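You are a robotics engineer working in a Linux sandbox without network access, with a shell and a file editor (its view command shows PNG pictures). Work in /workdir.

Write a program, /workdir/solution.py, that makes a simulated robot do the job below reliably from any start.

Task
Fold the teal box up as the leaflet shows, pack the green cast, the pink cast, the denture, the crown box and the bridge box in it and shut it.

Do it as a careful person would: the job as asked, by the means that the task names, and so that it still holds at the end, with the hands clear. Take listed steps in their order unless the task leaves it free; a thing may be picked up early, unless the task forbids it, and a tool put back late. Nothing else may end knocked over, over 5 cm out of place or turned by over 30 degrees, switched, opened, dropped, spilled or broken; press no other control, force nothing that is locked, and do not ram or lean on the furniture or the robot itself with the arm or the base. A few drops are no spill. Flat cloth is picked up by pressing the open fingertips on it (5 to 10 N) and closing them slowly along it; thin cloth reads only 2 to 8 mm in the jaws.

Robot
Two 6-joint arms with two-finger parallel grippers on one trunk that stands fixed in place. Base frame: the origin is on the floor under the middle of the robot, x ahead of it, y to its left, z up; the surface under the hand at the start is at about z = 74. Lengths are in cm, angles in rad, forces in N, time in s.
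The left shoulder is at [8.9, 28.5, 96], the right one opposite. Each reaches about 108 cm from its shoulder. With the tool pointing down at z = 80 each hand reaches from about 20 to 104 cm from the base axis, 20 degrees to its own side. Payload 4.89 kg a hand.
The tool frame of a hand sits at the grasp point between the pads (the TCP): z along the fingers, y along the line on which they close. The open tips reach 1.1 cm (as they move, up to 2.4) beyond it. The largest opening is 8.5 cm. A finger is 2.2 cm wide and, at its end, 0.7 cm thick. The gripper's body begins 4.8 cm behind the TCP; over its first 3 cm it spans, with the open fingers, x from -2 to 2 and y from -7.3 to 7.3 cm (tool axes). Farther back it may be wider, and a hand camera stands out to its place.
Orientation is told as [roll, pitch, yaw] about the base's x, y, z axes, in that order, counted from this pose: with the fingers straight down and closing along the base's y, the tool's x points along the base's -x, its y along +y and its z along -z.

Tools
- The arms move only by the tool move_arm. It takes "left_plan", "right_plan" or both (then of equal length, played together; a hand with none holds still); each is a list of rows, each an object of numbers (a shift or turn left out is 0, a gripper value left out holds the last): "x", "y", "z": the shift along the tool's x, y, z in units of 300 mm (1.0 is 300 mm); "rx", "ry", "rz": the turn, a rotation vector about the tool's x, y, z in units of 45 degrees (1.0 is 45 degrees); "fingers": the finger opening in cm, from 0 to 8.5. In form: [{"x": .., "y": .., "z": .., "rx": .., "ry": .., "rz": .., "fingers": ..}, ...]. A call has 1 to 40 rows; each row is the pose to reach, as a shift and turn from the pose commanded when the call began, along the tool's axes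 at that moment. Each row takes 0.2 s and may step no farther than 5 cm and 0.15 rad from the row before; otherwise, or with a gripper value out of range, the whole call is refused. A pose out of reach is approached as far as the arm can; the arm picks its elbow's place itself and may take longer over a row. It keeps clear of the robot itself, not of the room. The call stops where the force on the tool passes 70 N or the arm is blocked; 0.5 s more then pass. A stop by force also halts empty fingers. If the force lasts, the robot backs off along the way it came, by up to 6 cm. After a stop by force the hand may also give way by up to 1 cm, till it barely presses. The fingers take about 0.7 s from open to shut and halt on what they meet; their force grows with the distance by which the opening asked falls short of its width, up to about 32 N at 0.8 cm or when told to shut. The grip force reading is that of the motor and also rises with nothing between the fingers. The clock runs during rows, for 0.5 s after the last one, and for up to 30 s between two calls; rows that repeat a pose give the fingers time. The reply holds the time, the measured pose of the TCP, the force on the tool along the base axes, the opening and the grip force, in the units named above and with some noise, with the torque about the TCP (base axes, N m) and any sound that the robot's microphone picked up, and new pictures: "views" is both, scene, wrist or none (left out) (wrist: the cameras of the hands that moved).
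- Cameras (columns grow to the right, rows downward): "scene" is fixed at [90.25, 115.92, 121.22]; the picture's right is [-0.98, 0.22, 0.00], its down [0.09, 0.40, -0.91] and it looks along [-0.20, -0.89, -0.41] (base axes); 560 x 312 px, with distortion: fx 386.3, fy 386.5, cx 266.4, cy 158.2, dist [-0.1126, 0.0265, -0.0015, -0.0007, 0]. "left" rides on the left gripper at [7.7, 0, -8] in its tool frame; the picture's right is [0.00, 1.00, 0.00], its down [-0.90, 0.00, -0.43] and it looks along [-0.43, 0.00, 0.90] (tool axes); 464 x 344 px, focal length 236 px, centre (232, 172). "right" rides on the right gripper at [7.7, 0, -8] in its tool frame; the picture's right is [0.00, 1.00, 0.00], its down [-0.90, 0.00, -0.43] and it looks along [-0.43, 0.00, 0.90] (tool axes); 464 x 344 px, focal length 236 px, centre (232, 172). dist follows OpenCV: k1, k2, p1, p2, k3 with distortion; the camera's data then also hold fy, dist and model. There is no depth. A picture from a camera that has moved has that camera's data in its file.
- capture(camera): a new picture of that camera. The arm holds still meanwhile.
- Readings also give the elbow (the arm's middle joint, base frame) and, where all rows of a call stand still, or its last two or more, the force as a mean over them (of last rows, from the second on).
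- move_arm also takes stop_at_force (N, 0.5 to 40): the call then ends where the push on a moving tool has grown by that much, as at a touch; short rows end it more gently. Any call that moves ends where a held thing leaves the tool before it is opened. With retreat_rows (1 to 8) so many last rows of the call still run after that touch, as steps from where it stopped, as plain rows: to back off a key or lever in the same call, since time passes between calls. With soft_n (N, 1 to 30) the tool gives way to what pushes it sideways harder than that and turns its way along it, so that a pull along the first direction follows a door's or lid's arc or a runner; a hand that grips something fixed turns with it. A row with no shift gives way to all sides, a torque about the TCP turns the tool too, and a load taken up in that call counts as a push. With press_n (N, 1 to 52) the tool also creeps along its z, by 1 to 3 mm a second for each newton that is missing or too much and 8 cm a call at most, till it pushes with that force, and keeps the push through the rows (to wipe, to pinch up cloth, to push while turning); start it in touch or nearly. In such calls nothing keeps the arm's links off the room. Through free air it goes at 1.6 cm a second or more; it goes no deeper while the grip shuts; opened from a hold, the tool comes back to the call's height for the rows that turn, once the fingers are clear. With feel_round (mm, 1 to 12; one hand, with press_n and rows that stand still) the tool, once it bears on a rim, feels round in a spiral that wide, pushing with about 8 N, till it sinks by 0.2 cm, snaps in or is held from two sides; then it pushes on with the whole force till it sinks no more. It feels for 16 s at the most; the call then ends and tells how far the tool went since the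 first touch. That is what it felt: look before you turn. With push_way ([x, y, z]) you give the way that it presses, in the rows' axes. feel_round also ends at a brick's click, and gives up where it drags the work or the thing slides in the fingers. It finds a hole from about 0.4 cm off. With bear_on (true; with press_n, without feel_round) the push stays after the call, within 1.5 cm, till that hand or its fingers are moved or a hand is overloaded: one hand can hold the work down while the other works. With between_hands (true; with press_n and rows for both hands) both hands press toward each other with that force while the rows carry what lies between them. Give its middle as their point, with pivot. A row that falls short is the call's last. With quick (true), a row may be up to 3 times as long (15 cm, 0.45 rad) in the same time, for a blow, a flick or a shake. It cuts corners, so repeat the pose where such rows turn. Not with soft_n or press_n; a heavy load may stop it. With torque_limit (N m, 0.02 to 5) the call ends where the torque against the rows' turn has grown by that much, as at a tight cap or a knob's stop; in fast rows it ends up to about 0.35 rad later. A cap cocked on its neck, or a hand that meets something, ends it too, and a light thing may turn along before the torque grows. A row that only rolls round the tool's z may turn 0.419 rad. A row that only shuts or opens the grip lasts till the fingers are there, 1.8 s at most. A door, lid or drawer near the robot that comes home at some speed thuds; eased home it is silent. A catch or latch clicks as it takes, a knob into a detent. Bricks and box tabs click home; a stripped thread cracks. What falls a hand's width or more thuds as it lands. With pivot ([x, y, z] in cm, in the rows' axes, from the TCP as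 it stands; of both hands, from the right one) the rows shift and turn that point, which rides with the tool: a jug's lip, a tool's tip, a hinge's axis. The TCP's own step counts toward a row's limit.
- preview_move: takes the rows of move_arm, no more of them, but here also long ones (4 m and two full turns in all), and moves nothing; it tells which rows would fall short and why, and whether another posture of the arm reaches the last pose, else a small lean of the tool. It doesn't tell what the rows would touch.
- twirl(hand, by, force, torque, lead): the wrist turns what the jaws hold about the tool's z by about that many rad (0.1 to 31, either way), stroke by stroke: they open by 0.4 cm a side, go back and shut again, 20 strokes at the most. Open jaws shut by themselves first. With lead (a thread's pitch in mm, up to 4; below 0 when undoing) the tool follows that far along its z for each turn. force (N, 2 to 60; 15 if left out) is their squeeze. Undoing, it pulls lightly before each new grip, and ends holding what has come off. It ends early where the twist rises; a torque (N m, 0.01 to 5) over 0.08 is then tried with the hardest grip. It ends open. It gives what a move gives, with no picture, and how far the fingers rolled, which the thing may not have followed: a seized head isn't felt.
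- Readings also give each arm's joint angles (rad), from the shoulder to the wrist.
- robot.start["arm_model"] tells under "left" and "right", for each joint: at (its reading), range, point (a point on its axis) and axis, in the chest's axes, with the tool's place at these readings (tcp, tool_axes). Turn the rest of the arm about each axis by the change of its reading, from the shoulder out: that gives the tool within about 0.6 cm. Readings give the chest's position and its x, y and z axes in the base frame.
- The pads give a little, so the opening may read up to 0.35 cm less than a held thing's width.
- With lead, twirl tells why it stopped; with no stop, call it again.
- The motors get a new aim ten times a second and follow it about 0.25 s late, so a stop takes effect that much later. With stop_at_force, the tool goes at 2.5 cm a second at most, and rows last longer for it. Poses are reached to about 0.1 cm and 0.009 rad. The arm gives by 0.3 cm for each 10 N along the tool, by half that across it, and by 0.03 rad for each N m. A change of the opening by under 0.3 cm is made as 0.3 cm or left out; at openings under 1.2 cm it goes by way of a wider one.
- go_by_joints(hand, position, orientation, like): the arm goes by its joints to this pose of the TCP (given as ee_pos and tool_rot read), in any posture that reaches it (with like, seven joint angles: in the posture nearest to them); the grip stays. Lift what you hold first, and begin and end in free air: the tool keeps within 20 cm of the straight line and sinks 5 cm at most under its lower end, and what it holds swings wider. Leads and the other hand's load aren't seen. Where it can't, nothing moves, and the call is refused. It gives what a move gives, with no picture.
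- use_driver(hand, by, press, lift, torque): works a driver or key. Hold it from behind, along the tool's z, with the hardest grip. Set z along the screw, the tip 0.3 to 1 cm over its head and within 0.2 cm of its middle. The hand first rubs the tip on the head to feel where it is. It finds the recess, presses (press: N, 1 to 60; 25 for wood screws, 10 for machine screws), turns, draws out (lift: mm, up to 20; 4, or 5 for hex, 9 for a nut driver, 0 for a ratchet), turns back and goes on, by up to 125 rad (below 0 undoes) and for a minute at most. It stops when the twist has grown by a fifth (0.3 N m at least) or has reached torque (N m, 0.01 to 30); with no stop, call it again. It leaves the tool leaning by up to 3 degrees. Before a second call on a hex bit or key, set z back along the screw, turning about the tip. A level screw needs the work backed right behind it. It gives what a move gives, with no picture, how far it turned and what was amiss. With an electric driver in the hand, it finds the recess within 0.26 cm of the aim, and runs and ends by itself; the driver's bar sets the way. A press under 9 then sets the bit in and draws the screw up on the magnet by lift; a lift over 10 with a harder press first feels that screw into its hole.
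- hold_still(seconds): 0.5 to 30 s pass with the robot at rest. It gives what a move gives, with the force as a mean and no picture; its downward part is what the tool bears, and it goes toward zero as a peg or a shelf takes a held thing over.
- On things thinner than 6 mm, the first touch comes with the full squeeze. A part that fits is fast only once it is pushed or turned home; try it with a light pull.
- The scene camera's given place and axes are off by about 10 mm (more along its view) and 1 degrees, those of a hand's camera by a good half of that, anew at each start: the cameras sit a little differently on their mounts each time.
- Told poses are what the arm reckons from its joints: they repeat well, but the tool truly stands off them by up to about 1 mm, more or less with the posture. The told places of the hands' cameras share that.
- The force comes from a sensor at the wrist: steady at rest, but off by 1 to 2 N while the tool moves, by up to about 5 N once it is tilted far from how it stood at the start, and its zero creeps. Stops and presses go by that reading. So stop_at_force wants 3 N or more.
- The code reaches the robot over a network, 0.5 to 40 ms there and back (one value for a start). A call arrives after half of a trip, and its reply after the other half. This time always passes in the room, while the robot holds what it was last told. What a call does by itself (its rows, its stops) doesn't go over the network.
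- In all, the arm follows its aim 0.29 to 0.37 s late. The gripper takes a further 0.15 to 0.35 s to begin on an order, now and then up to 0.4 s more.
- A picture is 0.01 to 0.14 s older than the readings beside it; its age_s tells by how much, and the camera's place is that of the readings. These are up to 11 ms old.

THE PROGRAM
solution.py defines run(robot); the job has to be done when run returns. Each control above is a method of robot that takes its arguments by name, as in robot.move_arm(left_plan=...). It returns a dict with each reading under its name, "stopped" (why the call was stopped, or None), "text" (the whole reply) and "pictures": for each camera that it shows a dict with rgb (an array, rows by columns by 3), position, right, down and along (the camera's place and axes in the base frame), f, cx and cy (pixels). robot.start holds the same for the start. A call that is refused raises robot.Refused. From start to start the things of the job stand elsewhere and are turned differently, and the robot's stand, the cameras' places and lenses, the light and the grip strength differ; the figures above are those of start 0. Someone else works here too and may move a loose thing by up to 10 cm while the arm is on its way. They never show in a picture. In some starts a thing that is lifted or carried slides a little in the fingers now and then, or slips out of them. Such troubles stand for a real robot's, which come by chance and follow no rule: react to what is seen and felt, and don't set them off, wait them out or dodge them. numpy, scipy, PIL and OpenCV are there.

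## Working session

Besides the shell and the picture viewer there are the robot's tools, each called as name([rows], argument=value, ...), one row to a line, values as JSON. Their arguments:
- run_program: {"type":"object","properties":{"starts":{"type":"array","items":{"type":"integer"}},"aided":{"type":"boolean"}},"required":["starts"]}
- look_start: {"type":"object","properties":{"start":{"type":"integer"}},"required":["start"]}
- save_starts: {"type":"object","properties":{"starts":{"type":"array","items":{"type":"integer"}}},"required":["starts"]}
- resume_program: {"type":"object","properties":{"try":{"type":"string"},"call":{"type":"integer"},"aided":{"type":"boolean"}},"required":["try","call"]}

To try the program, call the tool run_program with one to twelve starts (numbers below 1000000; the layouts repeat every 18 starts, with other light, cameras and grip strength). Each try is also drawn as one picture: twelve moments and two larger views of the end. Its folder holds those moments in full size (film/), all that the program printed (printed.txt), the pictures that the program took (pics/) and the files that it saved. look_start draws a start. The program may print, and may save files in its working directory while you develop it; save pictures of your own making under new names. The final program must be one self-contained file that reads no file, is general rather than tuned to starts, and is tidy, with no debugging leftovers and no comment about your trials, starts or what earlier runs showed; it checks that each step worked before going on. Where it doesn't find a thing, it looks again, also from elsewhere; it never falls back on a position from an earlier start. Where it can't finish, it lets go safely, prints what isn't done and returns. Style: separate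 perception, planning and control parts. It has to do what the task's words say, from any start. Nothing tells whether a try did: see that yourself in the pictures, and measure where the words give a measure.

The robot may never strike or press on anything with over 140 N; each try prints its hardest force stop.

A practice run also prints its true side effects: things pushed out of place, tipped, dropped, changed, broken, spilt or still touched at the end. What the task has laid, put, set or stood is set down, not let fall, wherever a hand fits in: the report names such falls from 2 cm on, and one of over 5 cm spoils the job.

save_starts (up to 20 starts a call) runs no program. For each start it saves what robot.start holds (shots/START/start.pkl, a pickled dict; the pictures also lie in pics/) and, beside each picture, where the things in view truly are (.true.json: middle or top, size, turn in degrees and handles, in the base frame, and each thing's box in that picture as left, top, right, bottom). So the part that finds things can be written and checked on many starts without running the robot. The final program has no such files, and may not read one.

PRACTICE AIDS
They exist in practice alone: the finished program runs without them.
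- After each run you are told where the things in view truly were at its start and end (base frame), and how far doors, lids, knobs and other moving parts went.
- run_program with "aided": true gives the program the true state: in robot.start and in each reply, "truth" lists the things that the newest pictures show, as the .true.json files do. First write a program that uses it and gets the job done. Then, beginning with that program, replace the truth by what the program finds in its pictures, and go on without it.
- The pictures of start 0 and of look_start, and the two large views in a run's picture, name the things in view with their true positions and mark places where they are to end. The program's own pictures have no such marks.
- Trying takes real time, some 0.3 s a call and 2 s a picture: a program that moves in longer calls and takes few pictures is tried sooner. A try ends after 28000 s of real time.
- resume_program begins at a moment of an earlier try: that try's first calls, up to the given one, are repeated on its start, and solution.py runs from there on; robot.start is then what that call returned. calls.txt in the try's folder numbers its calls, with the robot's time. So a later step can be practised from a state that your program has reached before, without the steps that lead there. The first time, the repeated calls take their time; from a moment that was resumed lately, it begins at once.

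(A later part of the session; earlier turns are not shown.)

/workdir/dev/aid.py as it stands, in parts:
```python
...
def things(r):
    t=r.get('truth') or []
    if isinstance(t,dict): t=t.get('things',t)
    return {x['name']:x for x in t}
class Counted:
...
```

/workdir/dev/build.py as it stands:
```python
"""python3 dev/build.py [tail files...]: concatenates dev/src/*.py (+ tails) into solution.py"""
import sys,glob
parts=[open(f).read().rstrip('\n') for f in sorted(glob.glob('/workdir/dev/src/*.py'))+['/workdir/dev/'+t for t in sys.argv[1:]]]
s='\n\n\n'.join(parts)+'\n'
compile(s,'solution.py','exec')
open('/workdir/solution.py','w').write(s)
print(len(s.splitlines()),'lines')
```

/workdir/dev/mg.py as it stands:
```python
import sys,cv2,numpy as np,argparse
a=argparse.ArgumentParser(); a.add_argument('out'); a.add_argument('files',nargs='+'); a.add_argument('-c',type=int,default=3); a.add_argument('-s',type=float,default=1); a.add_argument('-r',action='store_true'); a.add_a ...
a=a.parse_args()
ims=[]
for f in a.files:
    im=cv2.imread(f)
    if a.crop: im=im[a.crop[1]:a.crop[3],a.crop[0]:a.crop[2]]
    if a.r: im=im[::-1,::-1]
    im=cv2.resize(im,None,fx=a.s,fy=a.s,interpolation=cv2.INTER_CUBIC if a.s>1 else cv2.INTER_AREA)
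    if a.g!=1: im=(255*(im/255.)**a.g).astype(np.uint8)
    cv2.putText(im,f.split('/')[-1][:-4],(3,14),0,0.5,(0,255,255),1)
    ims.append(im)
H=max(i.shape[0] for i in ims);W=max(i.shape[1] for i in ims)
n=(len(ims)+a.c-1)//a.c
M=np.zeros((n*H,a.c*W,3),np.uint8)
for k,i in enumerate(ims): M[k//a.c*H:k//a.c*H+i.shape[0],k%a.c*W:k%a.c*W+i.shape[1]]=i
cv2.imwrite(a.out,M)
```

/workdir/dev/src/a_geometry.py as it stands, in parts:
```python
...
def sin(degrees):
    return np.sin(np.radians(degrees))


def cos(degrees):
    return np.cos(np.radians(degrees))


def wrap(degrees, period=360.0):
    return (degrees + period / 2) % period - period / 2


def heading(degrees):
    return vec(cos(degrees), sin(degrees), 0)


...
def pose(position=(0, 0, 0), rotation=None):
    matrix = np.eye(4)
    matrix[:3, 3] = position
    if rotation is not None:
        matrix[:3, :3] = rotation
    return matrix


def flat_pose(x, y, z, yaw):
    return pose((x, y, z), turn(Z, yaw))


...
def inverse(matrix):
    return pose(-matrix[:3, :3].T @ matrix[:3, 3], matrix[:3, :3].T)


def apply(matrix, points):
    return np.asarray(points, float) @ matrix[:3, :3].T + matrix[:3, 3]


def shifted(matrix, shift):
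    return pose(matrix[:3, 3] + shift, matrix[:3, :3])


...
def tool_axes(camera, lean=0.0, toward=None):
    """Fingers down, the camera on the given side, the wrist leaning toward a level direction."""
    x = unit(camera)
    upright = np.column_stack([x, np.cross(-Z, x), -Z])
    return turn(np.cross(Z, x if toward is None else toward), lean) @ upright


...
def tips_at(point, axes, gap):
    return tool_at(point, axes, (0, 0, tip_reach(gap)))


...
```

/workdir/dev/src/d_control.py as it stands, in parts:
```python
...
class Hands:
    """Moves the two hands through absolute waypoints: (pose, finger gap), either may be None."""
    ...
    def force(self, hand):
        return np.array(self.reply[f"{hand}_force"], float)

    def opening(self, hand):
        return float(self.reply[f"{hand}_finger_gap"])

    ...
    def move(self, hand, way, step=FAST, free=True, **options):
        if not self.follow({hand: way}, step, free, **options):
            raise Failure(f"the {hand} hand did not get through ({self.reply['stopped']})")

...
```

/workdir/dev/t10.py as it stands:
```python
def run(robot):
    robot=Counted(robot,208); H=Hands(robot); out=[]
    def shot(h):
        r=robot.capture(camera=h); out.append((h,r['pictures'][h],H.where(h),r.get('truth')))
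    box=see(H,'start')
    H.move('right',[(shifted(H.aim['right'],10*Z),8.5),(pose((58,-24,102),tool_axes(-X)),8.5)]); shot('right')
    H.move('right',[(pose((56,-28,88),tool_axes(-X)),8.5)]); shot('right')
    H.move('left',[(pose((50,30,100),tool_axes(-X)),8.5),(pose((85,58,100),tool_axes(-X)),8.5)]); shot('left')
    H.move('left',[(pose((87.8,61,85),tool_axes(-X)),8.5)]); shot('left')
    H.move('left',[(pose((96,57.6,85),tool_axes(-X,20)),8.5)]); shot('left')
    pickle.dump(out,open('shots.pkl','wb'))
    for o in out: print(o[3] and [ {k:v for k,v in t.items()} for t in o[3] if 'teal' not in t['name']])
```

View /workdir/v/a.png

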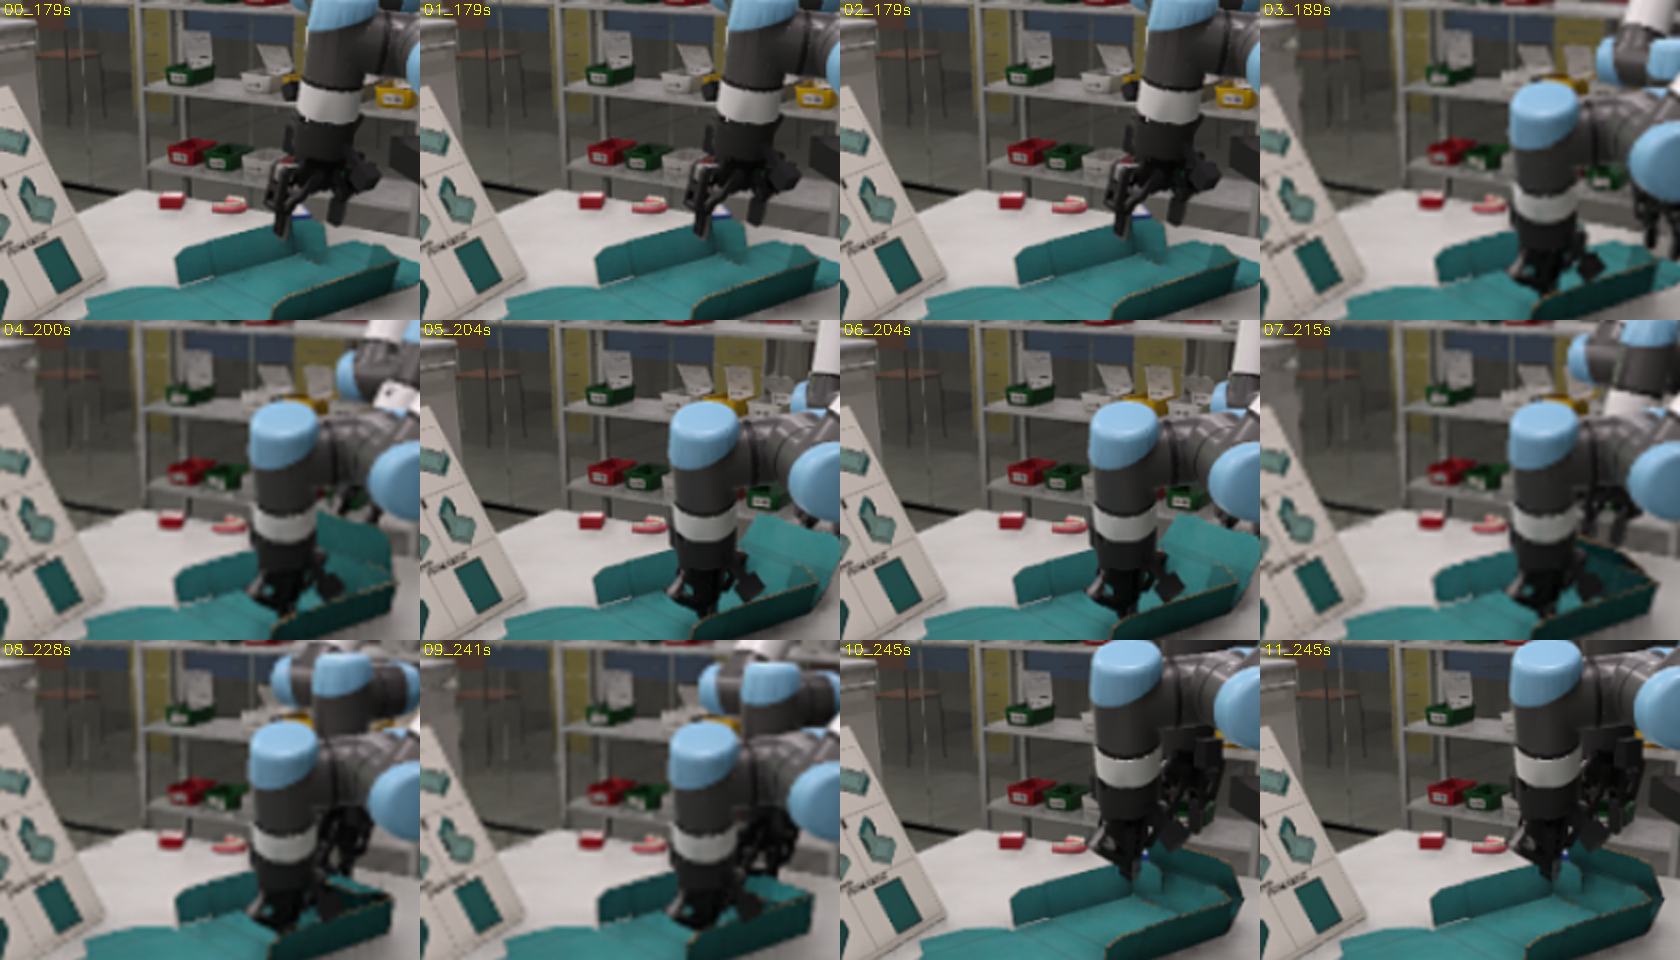

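```bash
cd /workdir && python3 dev/build.py aid.py fold.py t10.py
```

```text
615 lines
```

resume_program(try="runs/029_start0", call=208, aided=true)

```text
start 0: the program ran to its end; ended at 399 s after 11 calls; force stops 0; side effects: none; picture: runs/031_start0/film.png
truly, at the start (base frame, cm): teal box middle [70.1, 18.4, 74.1], turned -26.0 degrees; green cast middle [87.8, 61.0, 75.3], turned 139.0 degrees; teal box inside top [70.2, 18.5, 74.3], turned -26.0 degrees; pink cast middle [102.7, 57.6, 75.3], turned 34.0 degrees; denture middle [52.0, -7.0, 75.0], turned -132.0 degrees; crown box middle [71.9, -9.0, 75.1], turned -21.0 degrees; bridge box middle [44.0, 12.1, 75.1], turned -93.0 degrees; teal box left back ear middle [63.7, 33.5, 74.1], turned to 0.0 degrees (shut 90.0, open 0.0); teal box left side middle [59.0, 23.9, 74.1], turned to 0.0 degrees (shut 90.0, open 0.0); teal box inner wall middle [62.5, 3.1, 74.1], turned to -0.0 degrees (shut 90.0, open 0.0); teal box left lid wing middle [69.5, 42.8, 74.1], turned to 0.0 degrees (shut 90.0, open 0.0); teal box wall top middle [63.9, 5.8, 74.1], turned to -0.0 degrees (shut 90.0, open 0.0); teal box front wall middle [65.2, 8.6, 74.1], turned to -0.0 degrees (shut 90.0, open 0.0); teal box left front ear middle [54.2, 14.2, 74.1], turned to -0.0 degrees (shut 90.0, open 0.0); teal box back wall middle [74.9, 28.2, 74.1], turned to -0.0 degrees (shut 90.0, open 0.0); teal box right front ear middle [76.4, 3.2, 74.1], turned to -0.0 degrees (shut 90.0, open 0.0)
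truly, at the end (base frame, cm): green cast middle [87.8, 61.0, 75.3], turned 139.0 degrees; pink cast middle [102.7, 57.6, 75.3], turned 34.0 degrees; denture middle [56.0, -31.1, 75.0], turned -132.0 degrees; crown box middle [66.0, -36.0, 75.1], turned -21.0 degrees; bridge box middle [47.0, -22.0, 75.1], turned -93.0 degrees; teal box back wall middle [63.6, 9.5, 75.8], turned to 37.8 degrees (shut 90.0, open 0.0); teal box lid middle [71.1, 12.8, 82.2], turned to -0.1 degrees (shut 90.0, open 0.0); teal box left side middle [50.2, 14.2, 76.9], turned to 89.9 degrees (shut 90.0, open 0.0); teal box left back ear middle [58.7, 14.7, 76.9], turned to 86.0 degrees (shut 90.0, open 0.0)
truly, parts that move: teal box left back ear turns from 90 (shut) to 0 (open) degrees: 0 at the start, 0 to 86 on the way, 86 at the end; teal box left side turns from 90 (shut) to 0 (open) degrees: 0 at the start, 0 to 89.9 on the way, 89.9 at the end; teal box inner wall turns from 90 (shut) to 0 (open) degrees: -0 at the start, -0 to 84.9 on the way, 84.9 at the end; teal box left lid wing turns from 90 (shut) to 0 (open) degrees: 0 at the start, 0 to 50.9 on the way, 50.9 at the end; teal box wall top turns from 90 (shut) to 0 (open) degrees: -0 at the start, -0 to 94.4 on the way, 94.4 at the end; teal box front wall turns from 90 (shut) to 0 (open) degrees: -0 at the start, -0 to 89.5 on the way, 89.5 at the end; teal box left front ear turns from 90 (shut) to 0 (open) degrees: -0 at the start, -0 to -0 on the way, -0 at the end; teal box back wall turns from 90 (shut) to 0 (open) degrees: -0 at the start, -0 to 37.8 on the way, 37.8 at the end
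: 'pink cast', 'centre': [102.7, 57.6, 75.3], 'size': [6.6, 5.8, 2.6], 'yaw': 34.0, 'tilt': 0, 'foot_top_z': [74.0, 76.6]}, {'name': 'denture', 'centre': [56.0, -31.1, 75.0], 'size': [6.3, 5.5, 2.0], 'yaw': -132.0, 'tilt': 0, 'foot_top_z': [74.0, 76.0]}, {'name': 'crown box', 'centre': [66.0, -36.0, 75.1], 'size': [4.2, 4.2, 2.2], 'yaw': -21.0, 'tilt': 0, 'foot_top_z': [74.0, 76.2]}, {'name': 'bridge box', 'centre': [47.0, -22.0, 75.1], 'size': [5.8, 3.8, 2.2], 'yaw': -93.0, 'tilt': 0, 'foot_top_z': [74.0, 76.2]}]
[{'name': 'green cast', 'centre': [87.8, 61.0, 75.3], 'size': [6.6, 5.8, 2.6], 'yaw': 139.0, 'tilt': 0, 'foot_top_z': [74.0, 76.6]}, {'name': 'pink cast', 'centre': [102.7, 57.6, 75.3], 'size': [6.6, 5.8, 2.6], 'yaw': 34.0, 'tilt': 0, 'foot_top_z': [74.0, 76.6]}, {'name': 'denture', 'centre': [56.0, -31.1, 75.0], 'size': [6.3, 5.5, 2.0], 'yaw': -132.0, 'tilt': 0, 'foot_top_z': [74.0, 76.0]}, {'name': 'crown box', 'centre': [66.0, -36.0, 75.1], 'size': [4.2, 4.2, 2.2], 'yaw': -21.0, 'tilt': 0, 'foot_top_z': [74.0, 76.2]}, {'name': 'bridge box', 'centre': [47.0, -22.0, 75.1], 'size': [5.8, 3.8, 2.2], 'yaw': -93.0, 'tilt': 0, 'foot_top_z': [74.0, 76.2]}]
[{'name': 'green cast', 'centre': [87.8, 61.0, 75.3], 'size': [6.6, 5.8, 2.6], 'yaw': 139.0, 'tilt': 0, 'foot_top_z': [74.0, 76.6]}, {'name': 'pink cast', 'centre': [102.7, 57.6, 75.3], 'size': [6.6, 5.8, 2.6], 'yaw': 34.0, 'tilt': 0, 'foot_top_z': [74.0, 76.6]}, {'name': 'denture', 'centre': [56.0, -31.1, 75.0], 'size': [6.3, 5.5, 2.0], 'yaw': -132.0, 'tilt': 0, 'foot_top_z': [74.0, 76.0]}, {'name': 'crown box', 'centre': [66.0, -36.0, 75.1], 'size': [4.2, 4.2, 2.2], 'yaw': -21.0, 'tilt': 0, 'foot_top_z': [74.0, 76.2]}, {'name': 'bridge box', 'centre': [47.0, -22.0, 75.1], 'size': [5.8, 3.8, 2.2], 'yaw': -93.0, 'tilt':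 0, 'foot_top_z': [74.0, 76.2]}]
[{'name': 'green cast', 'centre': [87.8, 61.0, 75.3], 'size': [6.6, 5.8, 2.6], 'yaw': 139.0, 'tilt': 0, 'foot_top_z': [74.0, 76.6]}, {'name': 'pink cast', 'centre': [102.7, 57.6, 75.3], 'size': [6.6, 5.8, 2.6], 'yaw': 34.0, 'tilt': 0, 'foot_top_z': [74.0, 76.6]}, {'name': 'denture', 'centre': [56.0, -31.1, 75.0], 'size': [6.3, 5.5, 2.0], 'yaw': -132.0, 'tilt': 0, 'foot_top_z': [74.0, 76.0]}, {'name': 'crown box', 'centre': [66.0, -36.0, 75.1], 'size': [4.2, 4.2, 2.2], 'yaw': -21.0, 'tilt': 0, 'foot_top_z': [74.0, 76.2]}, {'name': 'bridge box', 'centre': [47.0, -22.0, 75.1], 'size': [5.8, 3.8, 2.2], 'yaw': -93.0, 'tilt': 0, 'foot_top_z': [74.0, 76.2]}]
```

```bash
cd /workdir && ls runs/031_start0 runs/031_start0/pics; python3 dev/mg.py v/a.png runs/031_start0/pics/*right.png runs/031_start0/pics/*left.png runs/031_start0/pics/*scene.png -c 3 -s 1.2
```

```text
runs/031_start0:
calls.txt
film
film.png
pics
printed.txt
shots.pkl
solution.py

runs/031_start0/pics:
258_scene.json
258_scene.png
259_scene.json
259_scene.png
261_right.json
261_right.png
263_right.json
263_right.png
265_left.json
265_left.png
267_left.json
267_left.png
269_left.json
269_left.png
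```

View /workdir/v/a.png

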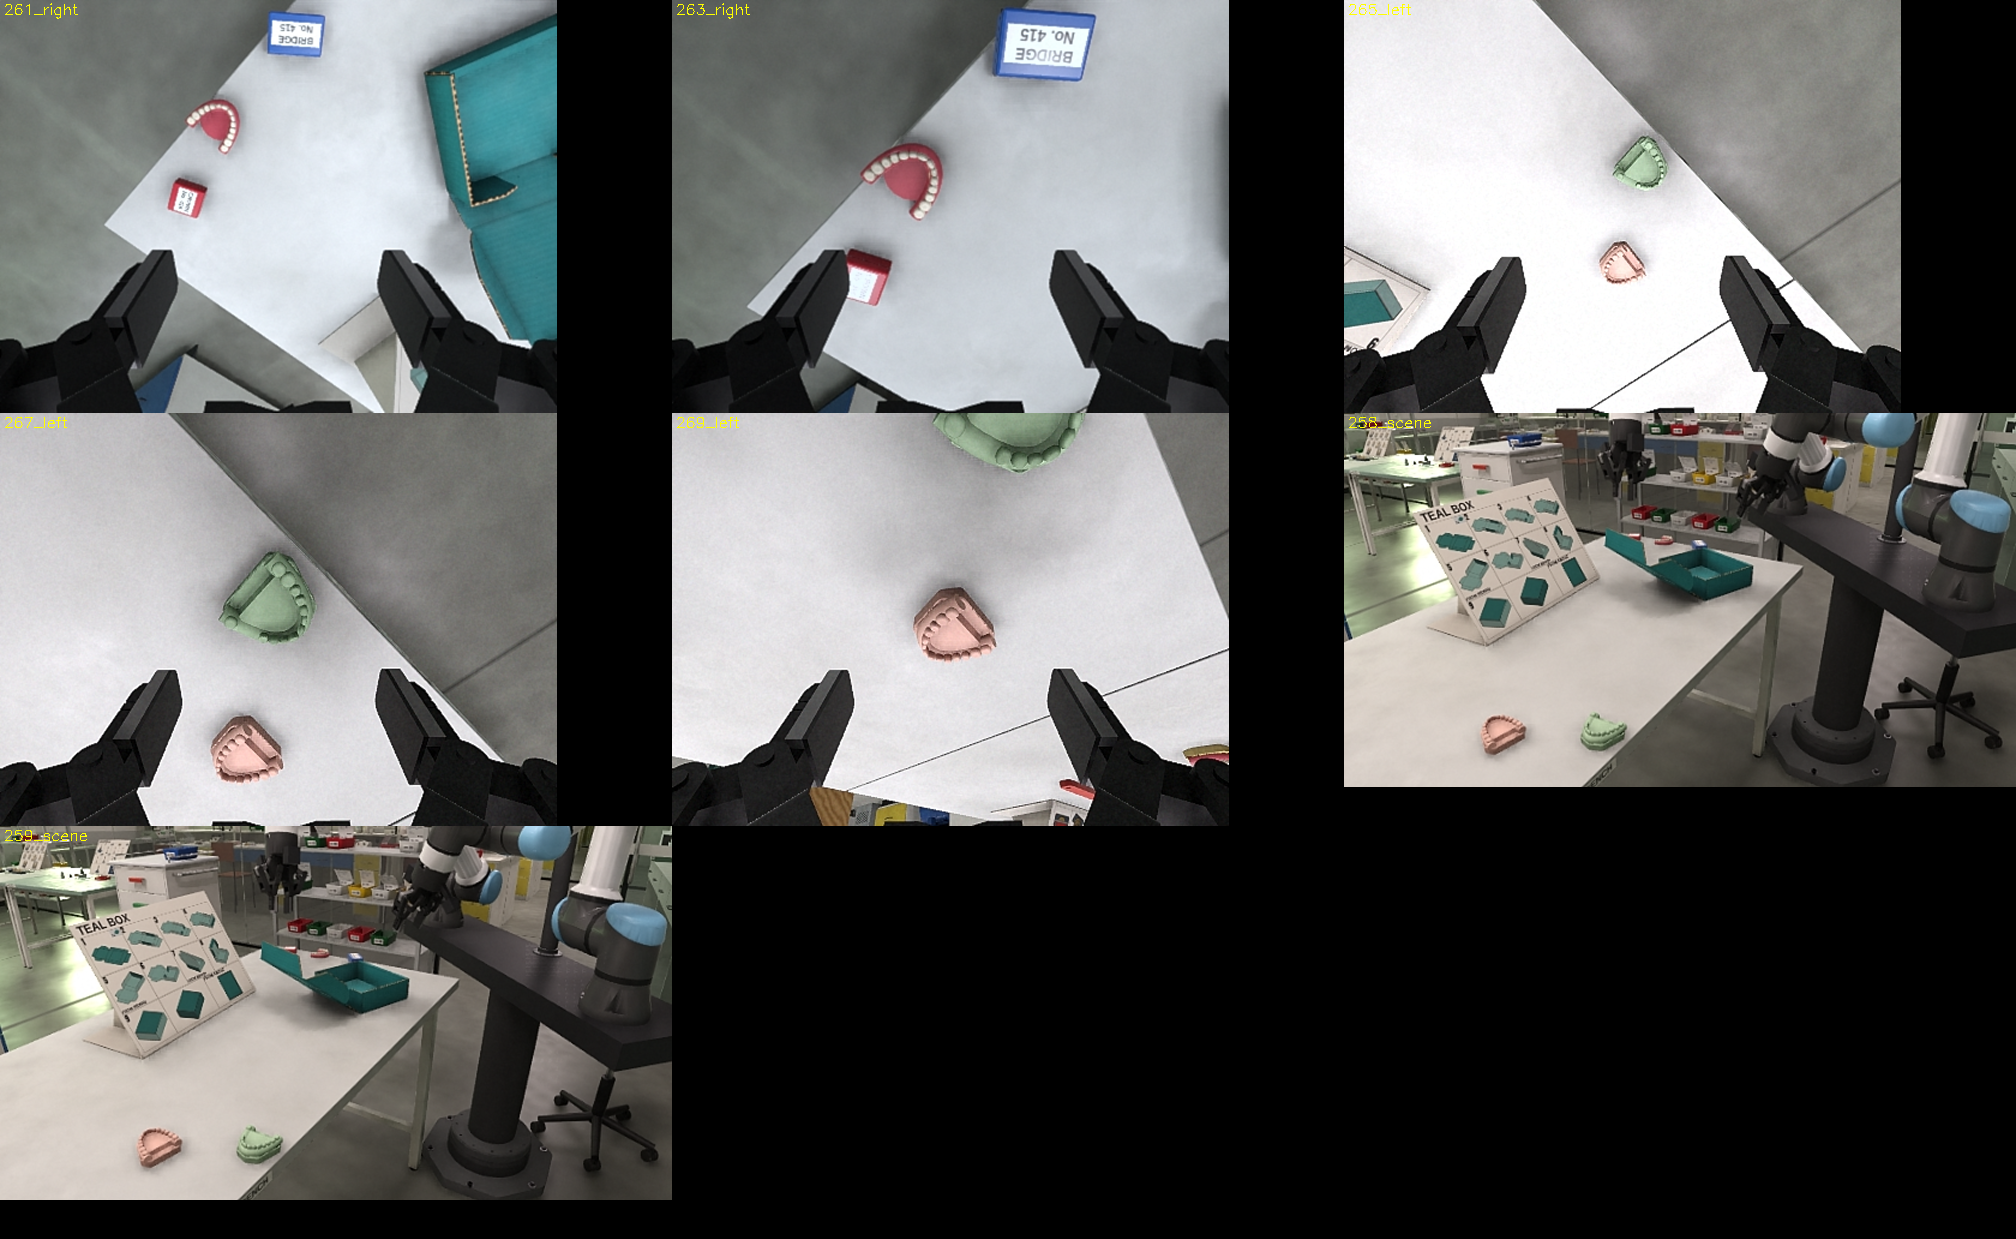

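```bash
cd /workdir && cat > dev/zoom.py <<'EOF'
import pickle,numpy as np,cv2
exec(open('/workdir/dev/src/a_geometry.py').read())
S=pickle.load(open('/workdir/runs/031_start0/shots.pkl','rb'))
def proj(p,P):
    d=P-np.array(p['position']); z=d@np.array(p['along'])
    return np.stack([p['cx']+p['f']*(d@np.array(p['right']))/z,p['cy']+p['f']*(d@np.array(p['down']))/z],-1).astype(np.float32)
ims=[]
for k,name,z in((3,'green cast',75.2),(2,'green cast',75.2),(4,'pink cast',75.2),(3,'pink cast',75.2),(1,'denture',75),(0,'denture',75),(1,'bridge box',76.2),(0,'crown box',76.2)):
    h,p,T,tr=S[k]; t=[t for t in tr if t['name']==name][0]
    g=np.linspace(-5,5,400); u,v=np.meshgrid(g,-g); P=apply(flat_pose(*t['centre'][:2],z,t['yaw']),np.stack([u,v,0*u],-1))
    m=proj(p,P); im=cv2.remap(np.ascontiguousarray(p['rgb'][:,:,::-1]),m[...,0],m[...,1],cv2.INTER_CUBIC)
    a,b=np.array(t['size'][:2])*20
    cv2.rectangle(im,(int(200-a),int(200-b)),(int(200+a),int(200+b)),(255,0,0),1); ims.append(im)
cv2.imwrite('/workdir/v/a.png',np.vstack([np.hstack(ims[:4]),np.hstack(ims[4:])]))
EOF
python3 dev/zoom.py
```

```text
(no output)
```

View /workdir/v/a.png

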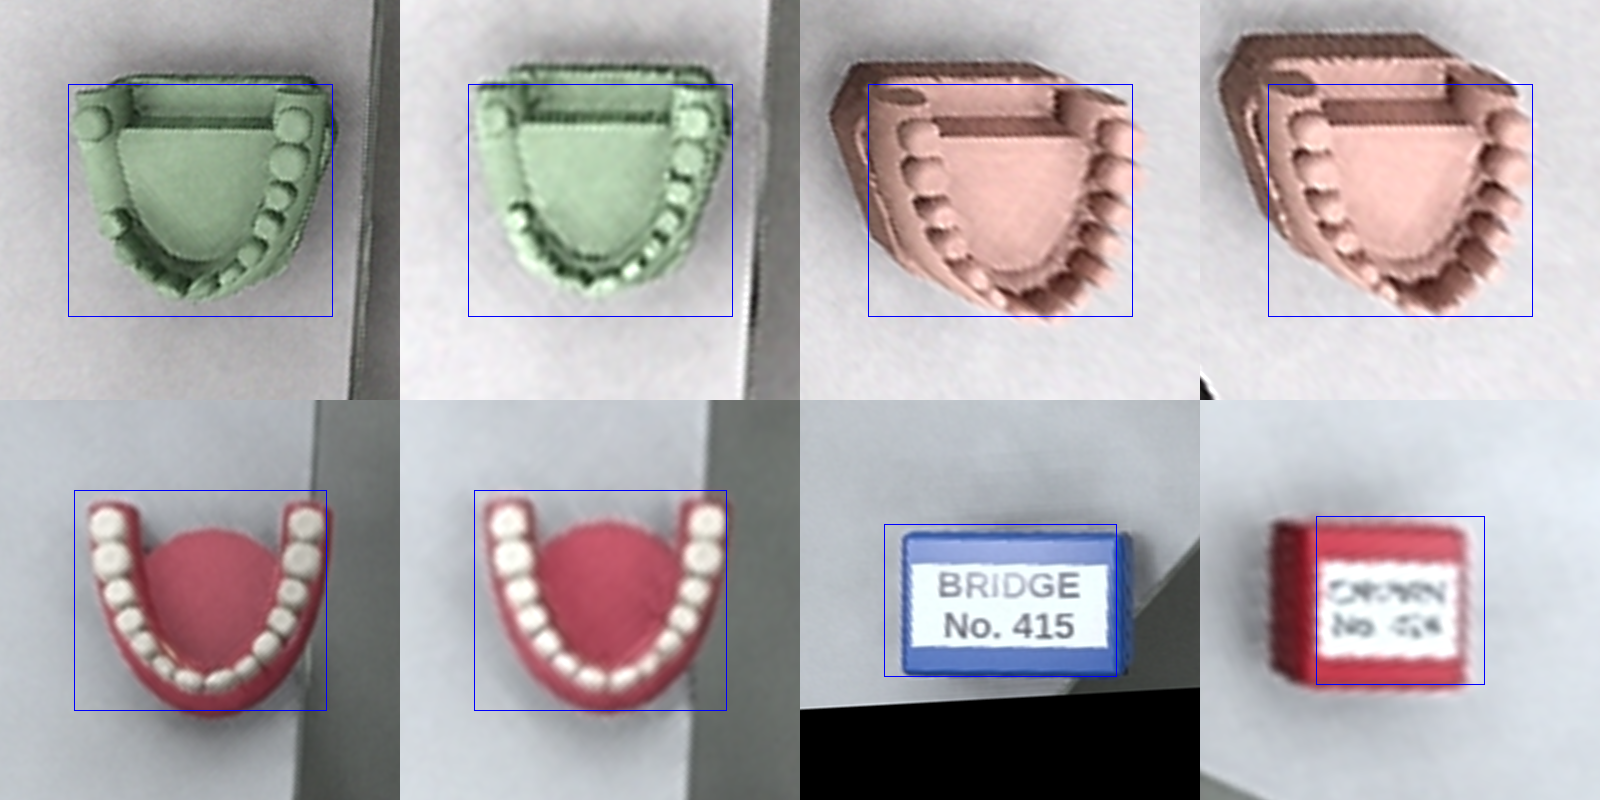

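```bash
cd /workdir && cat > dev/t10.py <<'EOF'
def run(robot):
    robot=Counted(robot,208); H=Hands(robot)
    def now(h,name):
        r=robot.capture(camera=h); return things(r)[name]
    def probe(h,name,axis,off,heights,width):
        for z in heights:
            t=now(h,name); F=flat_pose(*t['centre'][:2],74,t['yaw'])
            cam=180+wrap(t['yaw']+axis+90-180,180)
            g=tips_at(apply(F,(0,off,z)),tool_axes(heading(cam)),width)
            H.move(h,[(shifted(g,4*Z),8.5),(g,8.5)]); H.move(h,[(None,width-1.5)]*5,free=False); a=H.opening(h); f=H.reply[h+'_grasp_force']
            H.move(h,[(shifted(g,1*Z),None)]*3,free=False); t2=things(H.reply).get(name); w=H.force(h)[2]
            H.move(h,[(g,None)]*2+[(g,8.5)]*3+[(shifted(g,4*Z),8.5)],free=False)
            print(name,axis,off,z,'gap',a,'F',f,'lifted',t2 and (np.round(apply(inverse(F),t2['centre']),1),t2['yaw']-t['yaw'],t2['tilt']),'w',w)
    H.move('left',[(pose((50,30,100),tool_axes(-X)),8.5),(pose((85,58,100),tool_axes(-X)),8.5)])
    probe('left','green cast',90,0,(.4,.8,1.2,1.6),5.8)
    probe('left','green cast',0,1.2,(.5,1.0,1.4,1.8),6.4)
    H.move('right',[(shifted(H.aim['right'],10*Z),8.5),(pose((58,-24,102),tool_axes(-X)),8.5)])
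    probe('right','denture',0,1.2,(.4,.8,1.2),6.2)
    probe('right','denture',90,-.3,(.3,.7),5.0)
EOF
python3 dev/build.py aid.py fold.py t10.py; cat runs/009_start0/printed.txt | head -5
```

```text
622 lines
crown box 4.21 31.8
denture 6.01 32.0
bridge box 3.8 31.5
[21] parked t=44 box -0.01,0.02,-0.0 z74.1 tl0 |l [-20.8   19.35  25.96] F[-0.2 -0.2 -0.3] g8.53 |r [  5.7  -56.75  25.98] F[-0.3  0.2 -0.3] g8.53 | 
[23] pressed t=49 box 0.02,-0.00,0.0 z74.1 tl0 |l [0.1  3.   0.23] F[-1.9 -0.8 14.9] g8.55 | 
```

resume_program(try="runs/029_start0", call=208, aided=true)

```text
start 0: the program ran to its end; ended at 494 s after 67 calls; force stops 0; side effects: none; picture: runs/032_start0/film.png
truly, at the start (base frame, cm): teal box middle [70.1, 18.4, 74.1], turned -26.0 degrees; green cast middle [87.8, 61.0, 75.3], turned 139.0 degrees; teal box inside top [70.2, 18.5, 74.3], turned -26.0 degrees; pink cast middle [102.7, 57.6, 75.3], turned 34.0 degrees; denture middle [52.0, -7.0, 75.0], turned -132.0 degrees; crown box middle [71.9, -9.0, 75.1], turned -21.0 degrees; bridge box middle [44.0, 12.1, 75.1], turned -93.0 degrees; teal box left back ear middle [63.7, 33.5, 74.1], turned to 0.0 degrees (shut 90.0, open 0.0); teal box left side middle [59.0, 23.9, 74.1], turned to 0.0 degrees (shut 90.0, open 0.0); teal box inner wall middle [62.5, 3.1, 74.1], turned to -0.0 degrees (shut 90.0, open 0.0); teal box left lid wing middle [69.5, 42.8, 74.1], turned to 0.0 degrees (shut 90.0, open 0.0); teal box wall top middle [63.9, 5.8, 74.1], turned to -0.0 degrees (shut 90.0, open 0.0); teal box front wall middle [65.2, 8.6, 74.1], turned to -0.0 degrees (shut 90.0, open 0.0); teal box left front ear middle [54.2, 14.2, 74.1], turned to -0.0 degrees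 (shut 90.0, open 0.0); teal box back wall middle [74.9, 28.2, 74.1], turned to -0.0 degrees (shut 90.0, open 0.0); teal box right front ear middle [76.4, 3.2, 74.1], turned to -0.0 degrees (shut 90.0, open 0.0)
truly, at the end (base frame, cm): teal box middle [54.1, 5.3, 74.1], turned -66.0 degrees; green cast middle [87.9, 61.2, 75.3], turned 139.0 degrees; pink cast middle [102.7, 57.6, 75.3], turned 34.0 degrees; denture middle [55.3, -30.7, 75.0], turned -132.0 degrees; crown box middle [66.0, -36.0, 75.1], turned -21.0 degrees; bridge box middle [47.0, -22.0, 75.1], turned -93.0 degrees; teal box right side middle [58.0, -3.5, 76.9], turned to 90.2 degrees (shut 90.0, open 0.0); teal box back wall middle [63.6, 9.5, 75.8], turned to 37.8 degrees (shut 90.0, open 0.0); teal box left lid wing middle [66.2, 22.2, 83.7], turned to 50.9 degrees (shut 90.0, open 0.0)
truly, parts that move: teal box left back ear turns from 90 (shut) to 0 (open) degrees: 0 at the start, 0 to 86 on the way, 86 at the end; teal box left side turns from 90 (shut) to 0 (open) degrees: 0 at the start, 0 to 89.9 on the way, 89.9 at the end; teal box inner wall turns from 90 (shut) to 0 (open) degrees: -0 at the start, -0 to 84.9 on the way, 84.9 at the end; teal box left lid wing turns from 90 (shut) to 0 (open) degrees: 0 at the start, 0 to 50.9 on the way, 50.9 at the end; teal box wall top turns from 90 (shut) to 0 (open) degrees: -0 at the start, -0 to 94.4 on the way, 94.4 at the end; teal box front wall turns from 90 (shut) to 0 (open) degrees: -0 at the start, -0 to 89.5 on the way, 89.5 at the end; teal box left front ear turns from 90 (shut) to 0 (open) degrees: -0 at the start, -0 to -0 on the way, -0 at the end; teal box back wall turns from 90 (shut) to 0 (open) degrees: -0 at the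 start, -0 to 37.8 on the way, 37.8 at the end
green cast 90 0 0.4 gap 5.8 F 31.2 lifted (array([ 0. , -0. ,  2.2]), 0.0, 0) w -0.8
green cast 90 0 0.8 gap 5.8 F 31.4 lifted (array([0. , 0. , 2.3]), 0.0, 0) w -1.4
green cast 90 0 1.2 gap 4.99 F 25.1 lifted (array([-0.1, -0.1,  2.1]), 0.0, 0) w -1.1
green cast 90 0 1.6 gap 4.99 F 24.5 lifted (array([0. , 0. , 2.3]), 0.0, 0) w -1.4
green cast 0 1.2 0.5 gap 6.6 F 31.9 lifted (array([0. , 0. , 2.3]), 0.0, 0) w -1.4
green cast 0 1.2 1.0 gap 6.08 F 31.6 lifted (array([0., 0., 2.]), 0.0, 0) w -1.3
green cast 0 1.2 1.4 gap 6.08 F 31.5 lifted (array([0. , 0. , 2.3]), 0.0, 0) w -1.2
green cast 0 1.2 1.8 gap 6.08 F 31.7 lifted (array([0.1, 0.1, 2.3]), 0.0, 0) w -1.3
denture 0 1.2 0.4 gap 6.32 F 32.1 lifted (array([ 0., -0.,  2.]), 0.0, 0) w 0.0
denture 0 1.2 0.8 gap 6.29 F 31.5 lifted (array([ 0., -0.,  2.]), 0.0, 0) w -0.2
denture 0 1.2 1.2 gap 6.11 F 31.7 lifted (array([ 0., -0.,  2.]), 0.0, 0) w -0.1
denture 90 -0.3 0.3 gap 5.51 F 32.0 lifted (array([ 0.1, -0.4,  2. ]), 0.0, 0) w -0.2
denture 90 -0.3 0.7 gap 5.51 F 31.7 lifted (array([-0. , -0.3,  2. ]), 0.0, 0) w -0.1
```

```bash
cd /workdir
cat > dev/layout.py <<'EOF'
import numpy as np,itertools,sys
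from scipy.optimize import minimize
def sym(h): return np.array(h+[(-x,y) for x,y in h[::-1] if x],float)
CAST=sym([(2.5,2.9),(3.3,1.7),(2.3,-1.5),(0,-2.9)]); RIDGE=sym([(3.05,2.6),(3.05,1.5),(2.2,-1.3),(.8,-2.5)])
DENT=sym([(3.15,2.75),(3.1,1.2),(2.6,-.7),(1.8,-2),(.7,-2.75)])
def rect(a,b): return sym([(a/2,b/2),(a/2,-b/2)])
OUT=[CAST,CAST,DENT,rect(4.2,4.2),rect(5.8,3.8)]; TOP=[RIDGE,RIDGE,DENT,OUT[3],OUT[4]]
# grasp: closing axis angle in item frame, offset, width, tip height
G=[[(90,0,5.0,1.5),(0,1.2,6.1,1.5)]]*2+[[(90,0,5.5,1.15),(0,1.2,6.2,1.15)],[(0,0,4.2,1.35)],[(90,0,3.8,1.35),(0,0,5.8,1.35)]]
def R(a): c,s=np.cos(a),np.sin(a); return np.array([[c,-s],[s,c]])
def sep(A,B):
    best=-9
    for P,Q in((A,B),(B,A)):
        e=np.roll(P,-1,0)-P; n=np.c_[-e[:,1],e[:,0]]; n/=np.linalg.norm(n,axis=1)[:,None]
        n*=np.sign(((P-P.mean(0))*n).sum(1))[:,None]
        best=max(best,((Q@n.T).min(0)-(P*n).sum(1)).max())
    return best
def prof(h): return np.interp(h,(0,3.6,4.2,4.6,6),(1.3,1.3,2.7,3,3.3)),np.interp(h,(3.5,4),(1.1,1.95))
def margins(v,gs):
    m=[]; O=[];T=[]
    for i in range(5):
        c=v[3*i:3*i+2]; r=R(v[3*i+2]); o=OUT[i]@r.T+c; ax,off,w,z=gs[i]; gc=c+r@(0,off); rg=R(v[3*i+2]+np.radians(ax)); half=w/2+.3
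        m+=[9.05-abs(o[:,0]).max()-.1,o[:,1].min()+6.9-.1,7.5-o[:,1].max()]
        for top,f in((5.55,lambda p:9.5-abs(p[:,0]).max()),(5.85,lambda p:p[:,1].min()+7.35),(5.35,lambda p:7.55-p[:,1].max())):
            e,k=prof(top-z-.3); p=np.vstack([rect(2*(half+e),2.2),rect(2*(half+1.3),2*k)])@rg.T+gc; m.append(f(p)+.2)
        for j in range(i):
            m.append(sep(o,O[j]))
            for s in(-1,1): m.append(sep((rect(1.3,2.2)+(s*(half+.65),0))@rg.T+gc,T[j])+.15)
        O.append(o); T.append(TOP[i]@r.T+c)
    return np.array(m)
if __name__=='__main__':
    rng=np.random.default_rng(int(sys.argv[1])); res=[]
    import time; t0=time.time()
    while time.time()-t0<200:
        gs=[g[rng.integers(len(g))] for g in G]
        v=np.c_[rng.uniform(-6,6,5),rng.uniform(-4,4,5),rng.integers(0,4,5)*np.pi/2].ravel()
        if rng.random()<.7:
            sl=np.array([(-4.7,3.7),(4.7,3.7),(-4.5,-3.3),(4.5,-3.3),(0,-1)]); k=np.r_[rng.permutation(4),4] if rng.random()<.7 else rng.permutation(5)
            v[0::3],v[1::3]=sl[k].T
        r=minimize(lambda u:-u[-1],np.r_[v,-1],constraints={'type':'ineq','fun':lambda u:margins(u[:-1],gs)-u[-1]},method='SLSQP',options=dict(maxiter=40))
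        res.append((margins(r.x[:-1],gs).min(),gs,r.x[:-1]))
    res.sort(key=lambda r:-r[0]); print(len(res))
    for m,gs,v in res[:7]:
        v=v.reshape(5,3).copy(); v[:,2]=(np.degrees(v[:,2])+180)%360-180; print(round(m,2),[g[0] for g in gs],np.round(v,1).tolist())
EOF
(python3 dev/layout.py 1 & python3 dev/layout.py 2; wait)
```

```text
130
0.57 [0, 0, 90, 0, 90] [[-5.3, 4.3, -141.5], [5.8, 3.5, 128.1], [2.5, -3.6, -68.1], [-0.6, 0.8, 38.1], [-4.9, -3.3, 90.0]]
0.55 [90, 90, 90, 0, 90] [[1.5, 3.0, -22.3], [5.8, -1.1, 162.6], [-0.8, -3.6, 75.0], [-6.3, -1.5, -90.0], [-4.9, 4.0, -90.0]]
0.54 [0, 90, 0, 0, 0] [[5.5, 1.3, -90.0], [-5.8, 2.9, -17.4], [2.0, -3.5, 180.0], [0.6, 3.2, -116.3], [-4.4, -2.5, 37.8]]
0.52 [90, 0, 90, 0, 0] [[-4.7, -2.2, 143.3], [5.4, 4.1, 139.4], [0.4, 0.3, -143.4], [4.8, -4.2, -180.0], [-4.0, 4.0, 24.7]]
0.5 [90, 0, 90, 0, 0] [[-4.6, -3.7, 72.7], [1.8, 4.4, -144.0], [-3.7, 2.8, 44.8], [2.1, -3.7, -180.0], [6.5, -1.1, -90.0]]
0.48 [0, 90, 0, 0, 90] [[5.6, 2.6, -90.2], [4.3, -3.0, 89.7], [-3.4, -3.4, -180.0], [-6.4, 3.2, 90.0], [-0.5, 2.7, 126.3]]
0.48 [90, 90, 90, 0, 90] [[-4.6, -3.6, 74.2], [-4.8, 4.3, 116.9], [4.3, 2.9, -43.6], [-0.3, -0.5, 105.5], [4.9, -3.2, 98.5]]
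124
0.55 [0, 0, 0, 0, 90] [[2.6, 4.0, 1.7], [-3.7, 4.4, 146.4], [5.6, -0.7, -90.0], [-6.3, -1.9, 90.0], [-0.6, -2.0, -2.9]]
0.5 [0, 90, 0, 0, 90] [[-5.5, 1.5, 90.1], [5.8, 1.7, 17.4], [-0.6, 4.2, -0.7], [-4.3, -4.2, -180.0], [1.6, -2.8, 53.8]]
0.46 [0, 90, 0, 0, 0] [[-5.6, 2.6, 90.0], [-0.4, 0.2, -55.7], [5.7, 1.9, -90.0], [-4.3, -3.5, 155.2], [4.0, -4.4, 0.0]]
0.45 [90, 90, 90, 0, 90] [[0.0, 1.3, -42.9], [-5.5, 3.1, -8.2], [3.0, -3.7, -75.0], [6.4, 3.4, -89.7], [-4.4, -3.2, -80.8]]
0.44 [0, 0, 90, 0, 90] [[-3.1, 4.4, -154.3], [-1.1, -1.1, -123.0], [5.1, 2.6, 36.0], [-6.2, -1.9, 95.7], [5.1, -3.5, 89.9]]
0.44 [90, 0, 90, 0, 90] [[-4.6, 4.3, 109.9], [-0.3, 0.3, -119.5], [5.8, -1.1, 165.3], [4.7, 4.6, -12.1], [-5.1, -3.5, -89.7]]
0.44 [0, 90, 0, 0, 90] [[-5.2, -3.8, -35.4], [4.2, 4.4, 107.3], [-1.2, 0.7, -75.3], [-5.6, 3.5, -128.7], [5.6, -2.2, -0.0]]
```

```bash
cd /workdir && python3 - <<'EOF'
s=open('dev/layout.py').read()
s=s.replace("G=[[(90,0,5.0,1.5),(0,1.2,6.1,1.5)]]*2+[[(90,0,5.5,1.15),(0,1.2,6.2,1.15)],[(0,0,4.2,1.35)],[(90,0,3.8,1.35),(0,0,5.8,1.35)]]",
"G=[[(90,0,5.0,1.35),(0,1.2,6.1,1.35)]]*2+[[(0,1.2,6.25,.9)],[(0,0,4.2,1.1)],[(90,0,3.8,1.1),(90,0,3.8,1.1),(0,0,5.8,1.1)]]")
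s=s.replace("7.5-o[:,1].max()]","7.3-o[:,1].max()]").replace("<200","<420")
open('dev/layout.py','w').write(s)
EOF
(python3 dev/layout.py 1 & python3 dev/layout.py 2; wait)
```

```text
283
0.52 [90, 90, 0, 0, 90] [[-0.7, 4.1, 107.3], [4.7, 2.6, -30.9], [-2.5, -3.4, 177.6], [-6.3, 1.6, 90.1], [4.4, -3.3, -88.6]]
0.45 [90, 0, 0, 0, 0] [[2.4, 4.2, 107.4], [-5.8, -1.0, -130.1], [5.7, -0.4, -90.0], [-4.3, 4.1, 155.6], [0.5, -4.4, 180.0]]
0.41 [0, 90, 0, 0, 0] [[-5.6, 1.8, 90.0], [4.7, 3.8, -125.1], [-2.9, -3.5, 35.2], [4.3, -3.5, 28.9], [-0.1, 2.0, -56.7]]
0.41 [0, 90, 0, 0, 0] [[5.6, -1.0, -90.0], [-3.0, 4.2, 117.8], [0.7, -3.5, 177.2], [-5.6, -2.1, -57.2], [3.3, 3.5, 30.1]]
0.41 [0, 0, 0, 0, 0] [[6.1, 3.2, 121.5], [-3.7, 4.0, 0.0], [3.1, -3.6, 180.0], [-6.4, -1.9, -90.0], [-0.6, -0.2, -126.0]]
0.4 [0, 0, 0, 0, 90] [[3.3, -3.5, -179.1], [-1.3, 4.1, -162.6], [-2.6, -3.2, 23.5], [-6.5, 2.7, -90.0], [5.7, 2.5, 180.0]]
0.39 [0, 0, 0, 0, 0] [[-5.7, 2.5, -90.1], [6.1, -2.0, 58.7], [-2.7, -3.7, 180.0], [4.2, 4.2, -161.9], [0.3, 2.0, -72.0]]
274
0.46 [0, 0, 0, 0, 0] [[6.0, -1.5, 58.5], [-0.7, -3.2, 173.2], [-5.7, -0.0, -118.3], [3.5, 4.7, -179.7], [-3.5, 4.9, 179.8]]
0.45 [90, 0, 0, 0, 0] [[0.9, 3.1, -91.2], [-6.0, 3.2, -121.7], [2.7, -3.5, -179.3], [6.4, 1.6, 89.4], [-3.8, -2.7, 34.6]]
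0.45 [90, 0, 0, 0, 0] [[-4.3, 3.9, -101.1], [-3.9, -3.4, -179.3], [5.8, 1.2, -90.0], [4.0, -3.9, 168.9], [0.6, 1.9, -101.1]]
0.44 [90, 0, 0, 0, 0] [[5.8, 1.1, 27.7], [-3.5, -3.8, 33.7], [-1.2, 4.2, -147.8], [-6.4, 2.8, -89.4], [3.5, -3.4, -24.3]]
0.44 [90, 0, 0, 0, 0] [[4.4, -3.4, 60.9], [5.2, 4.1, 139.8], [-5.7, 1.1, 89.9], [-3.4, -4.2, -0.4], [-0.6, 1.9, 105.8]]
0.43 [0, 0, 0, 0, 0] [[-5.7, -2.6, -48.3], [-3.7, 4.2, 141.1], [5.8, -0.7, -90.0], [4.0, 4.7, -177.6], [0.7, -1.0, 91.1]]
0.43 [90, 90, 0, 0, 90] [[-4.4, -3.7, 67.3], [0.9, -1.7, -154.1], [1.3, 4.0, -1.5], [6.4, 1.3, -90.0], [-5.1, 3.2, -36.9]]
```

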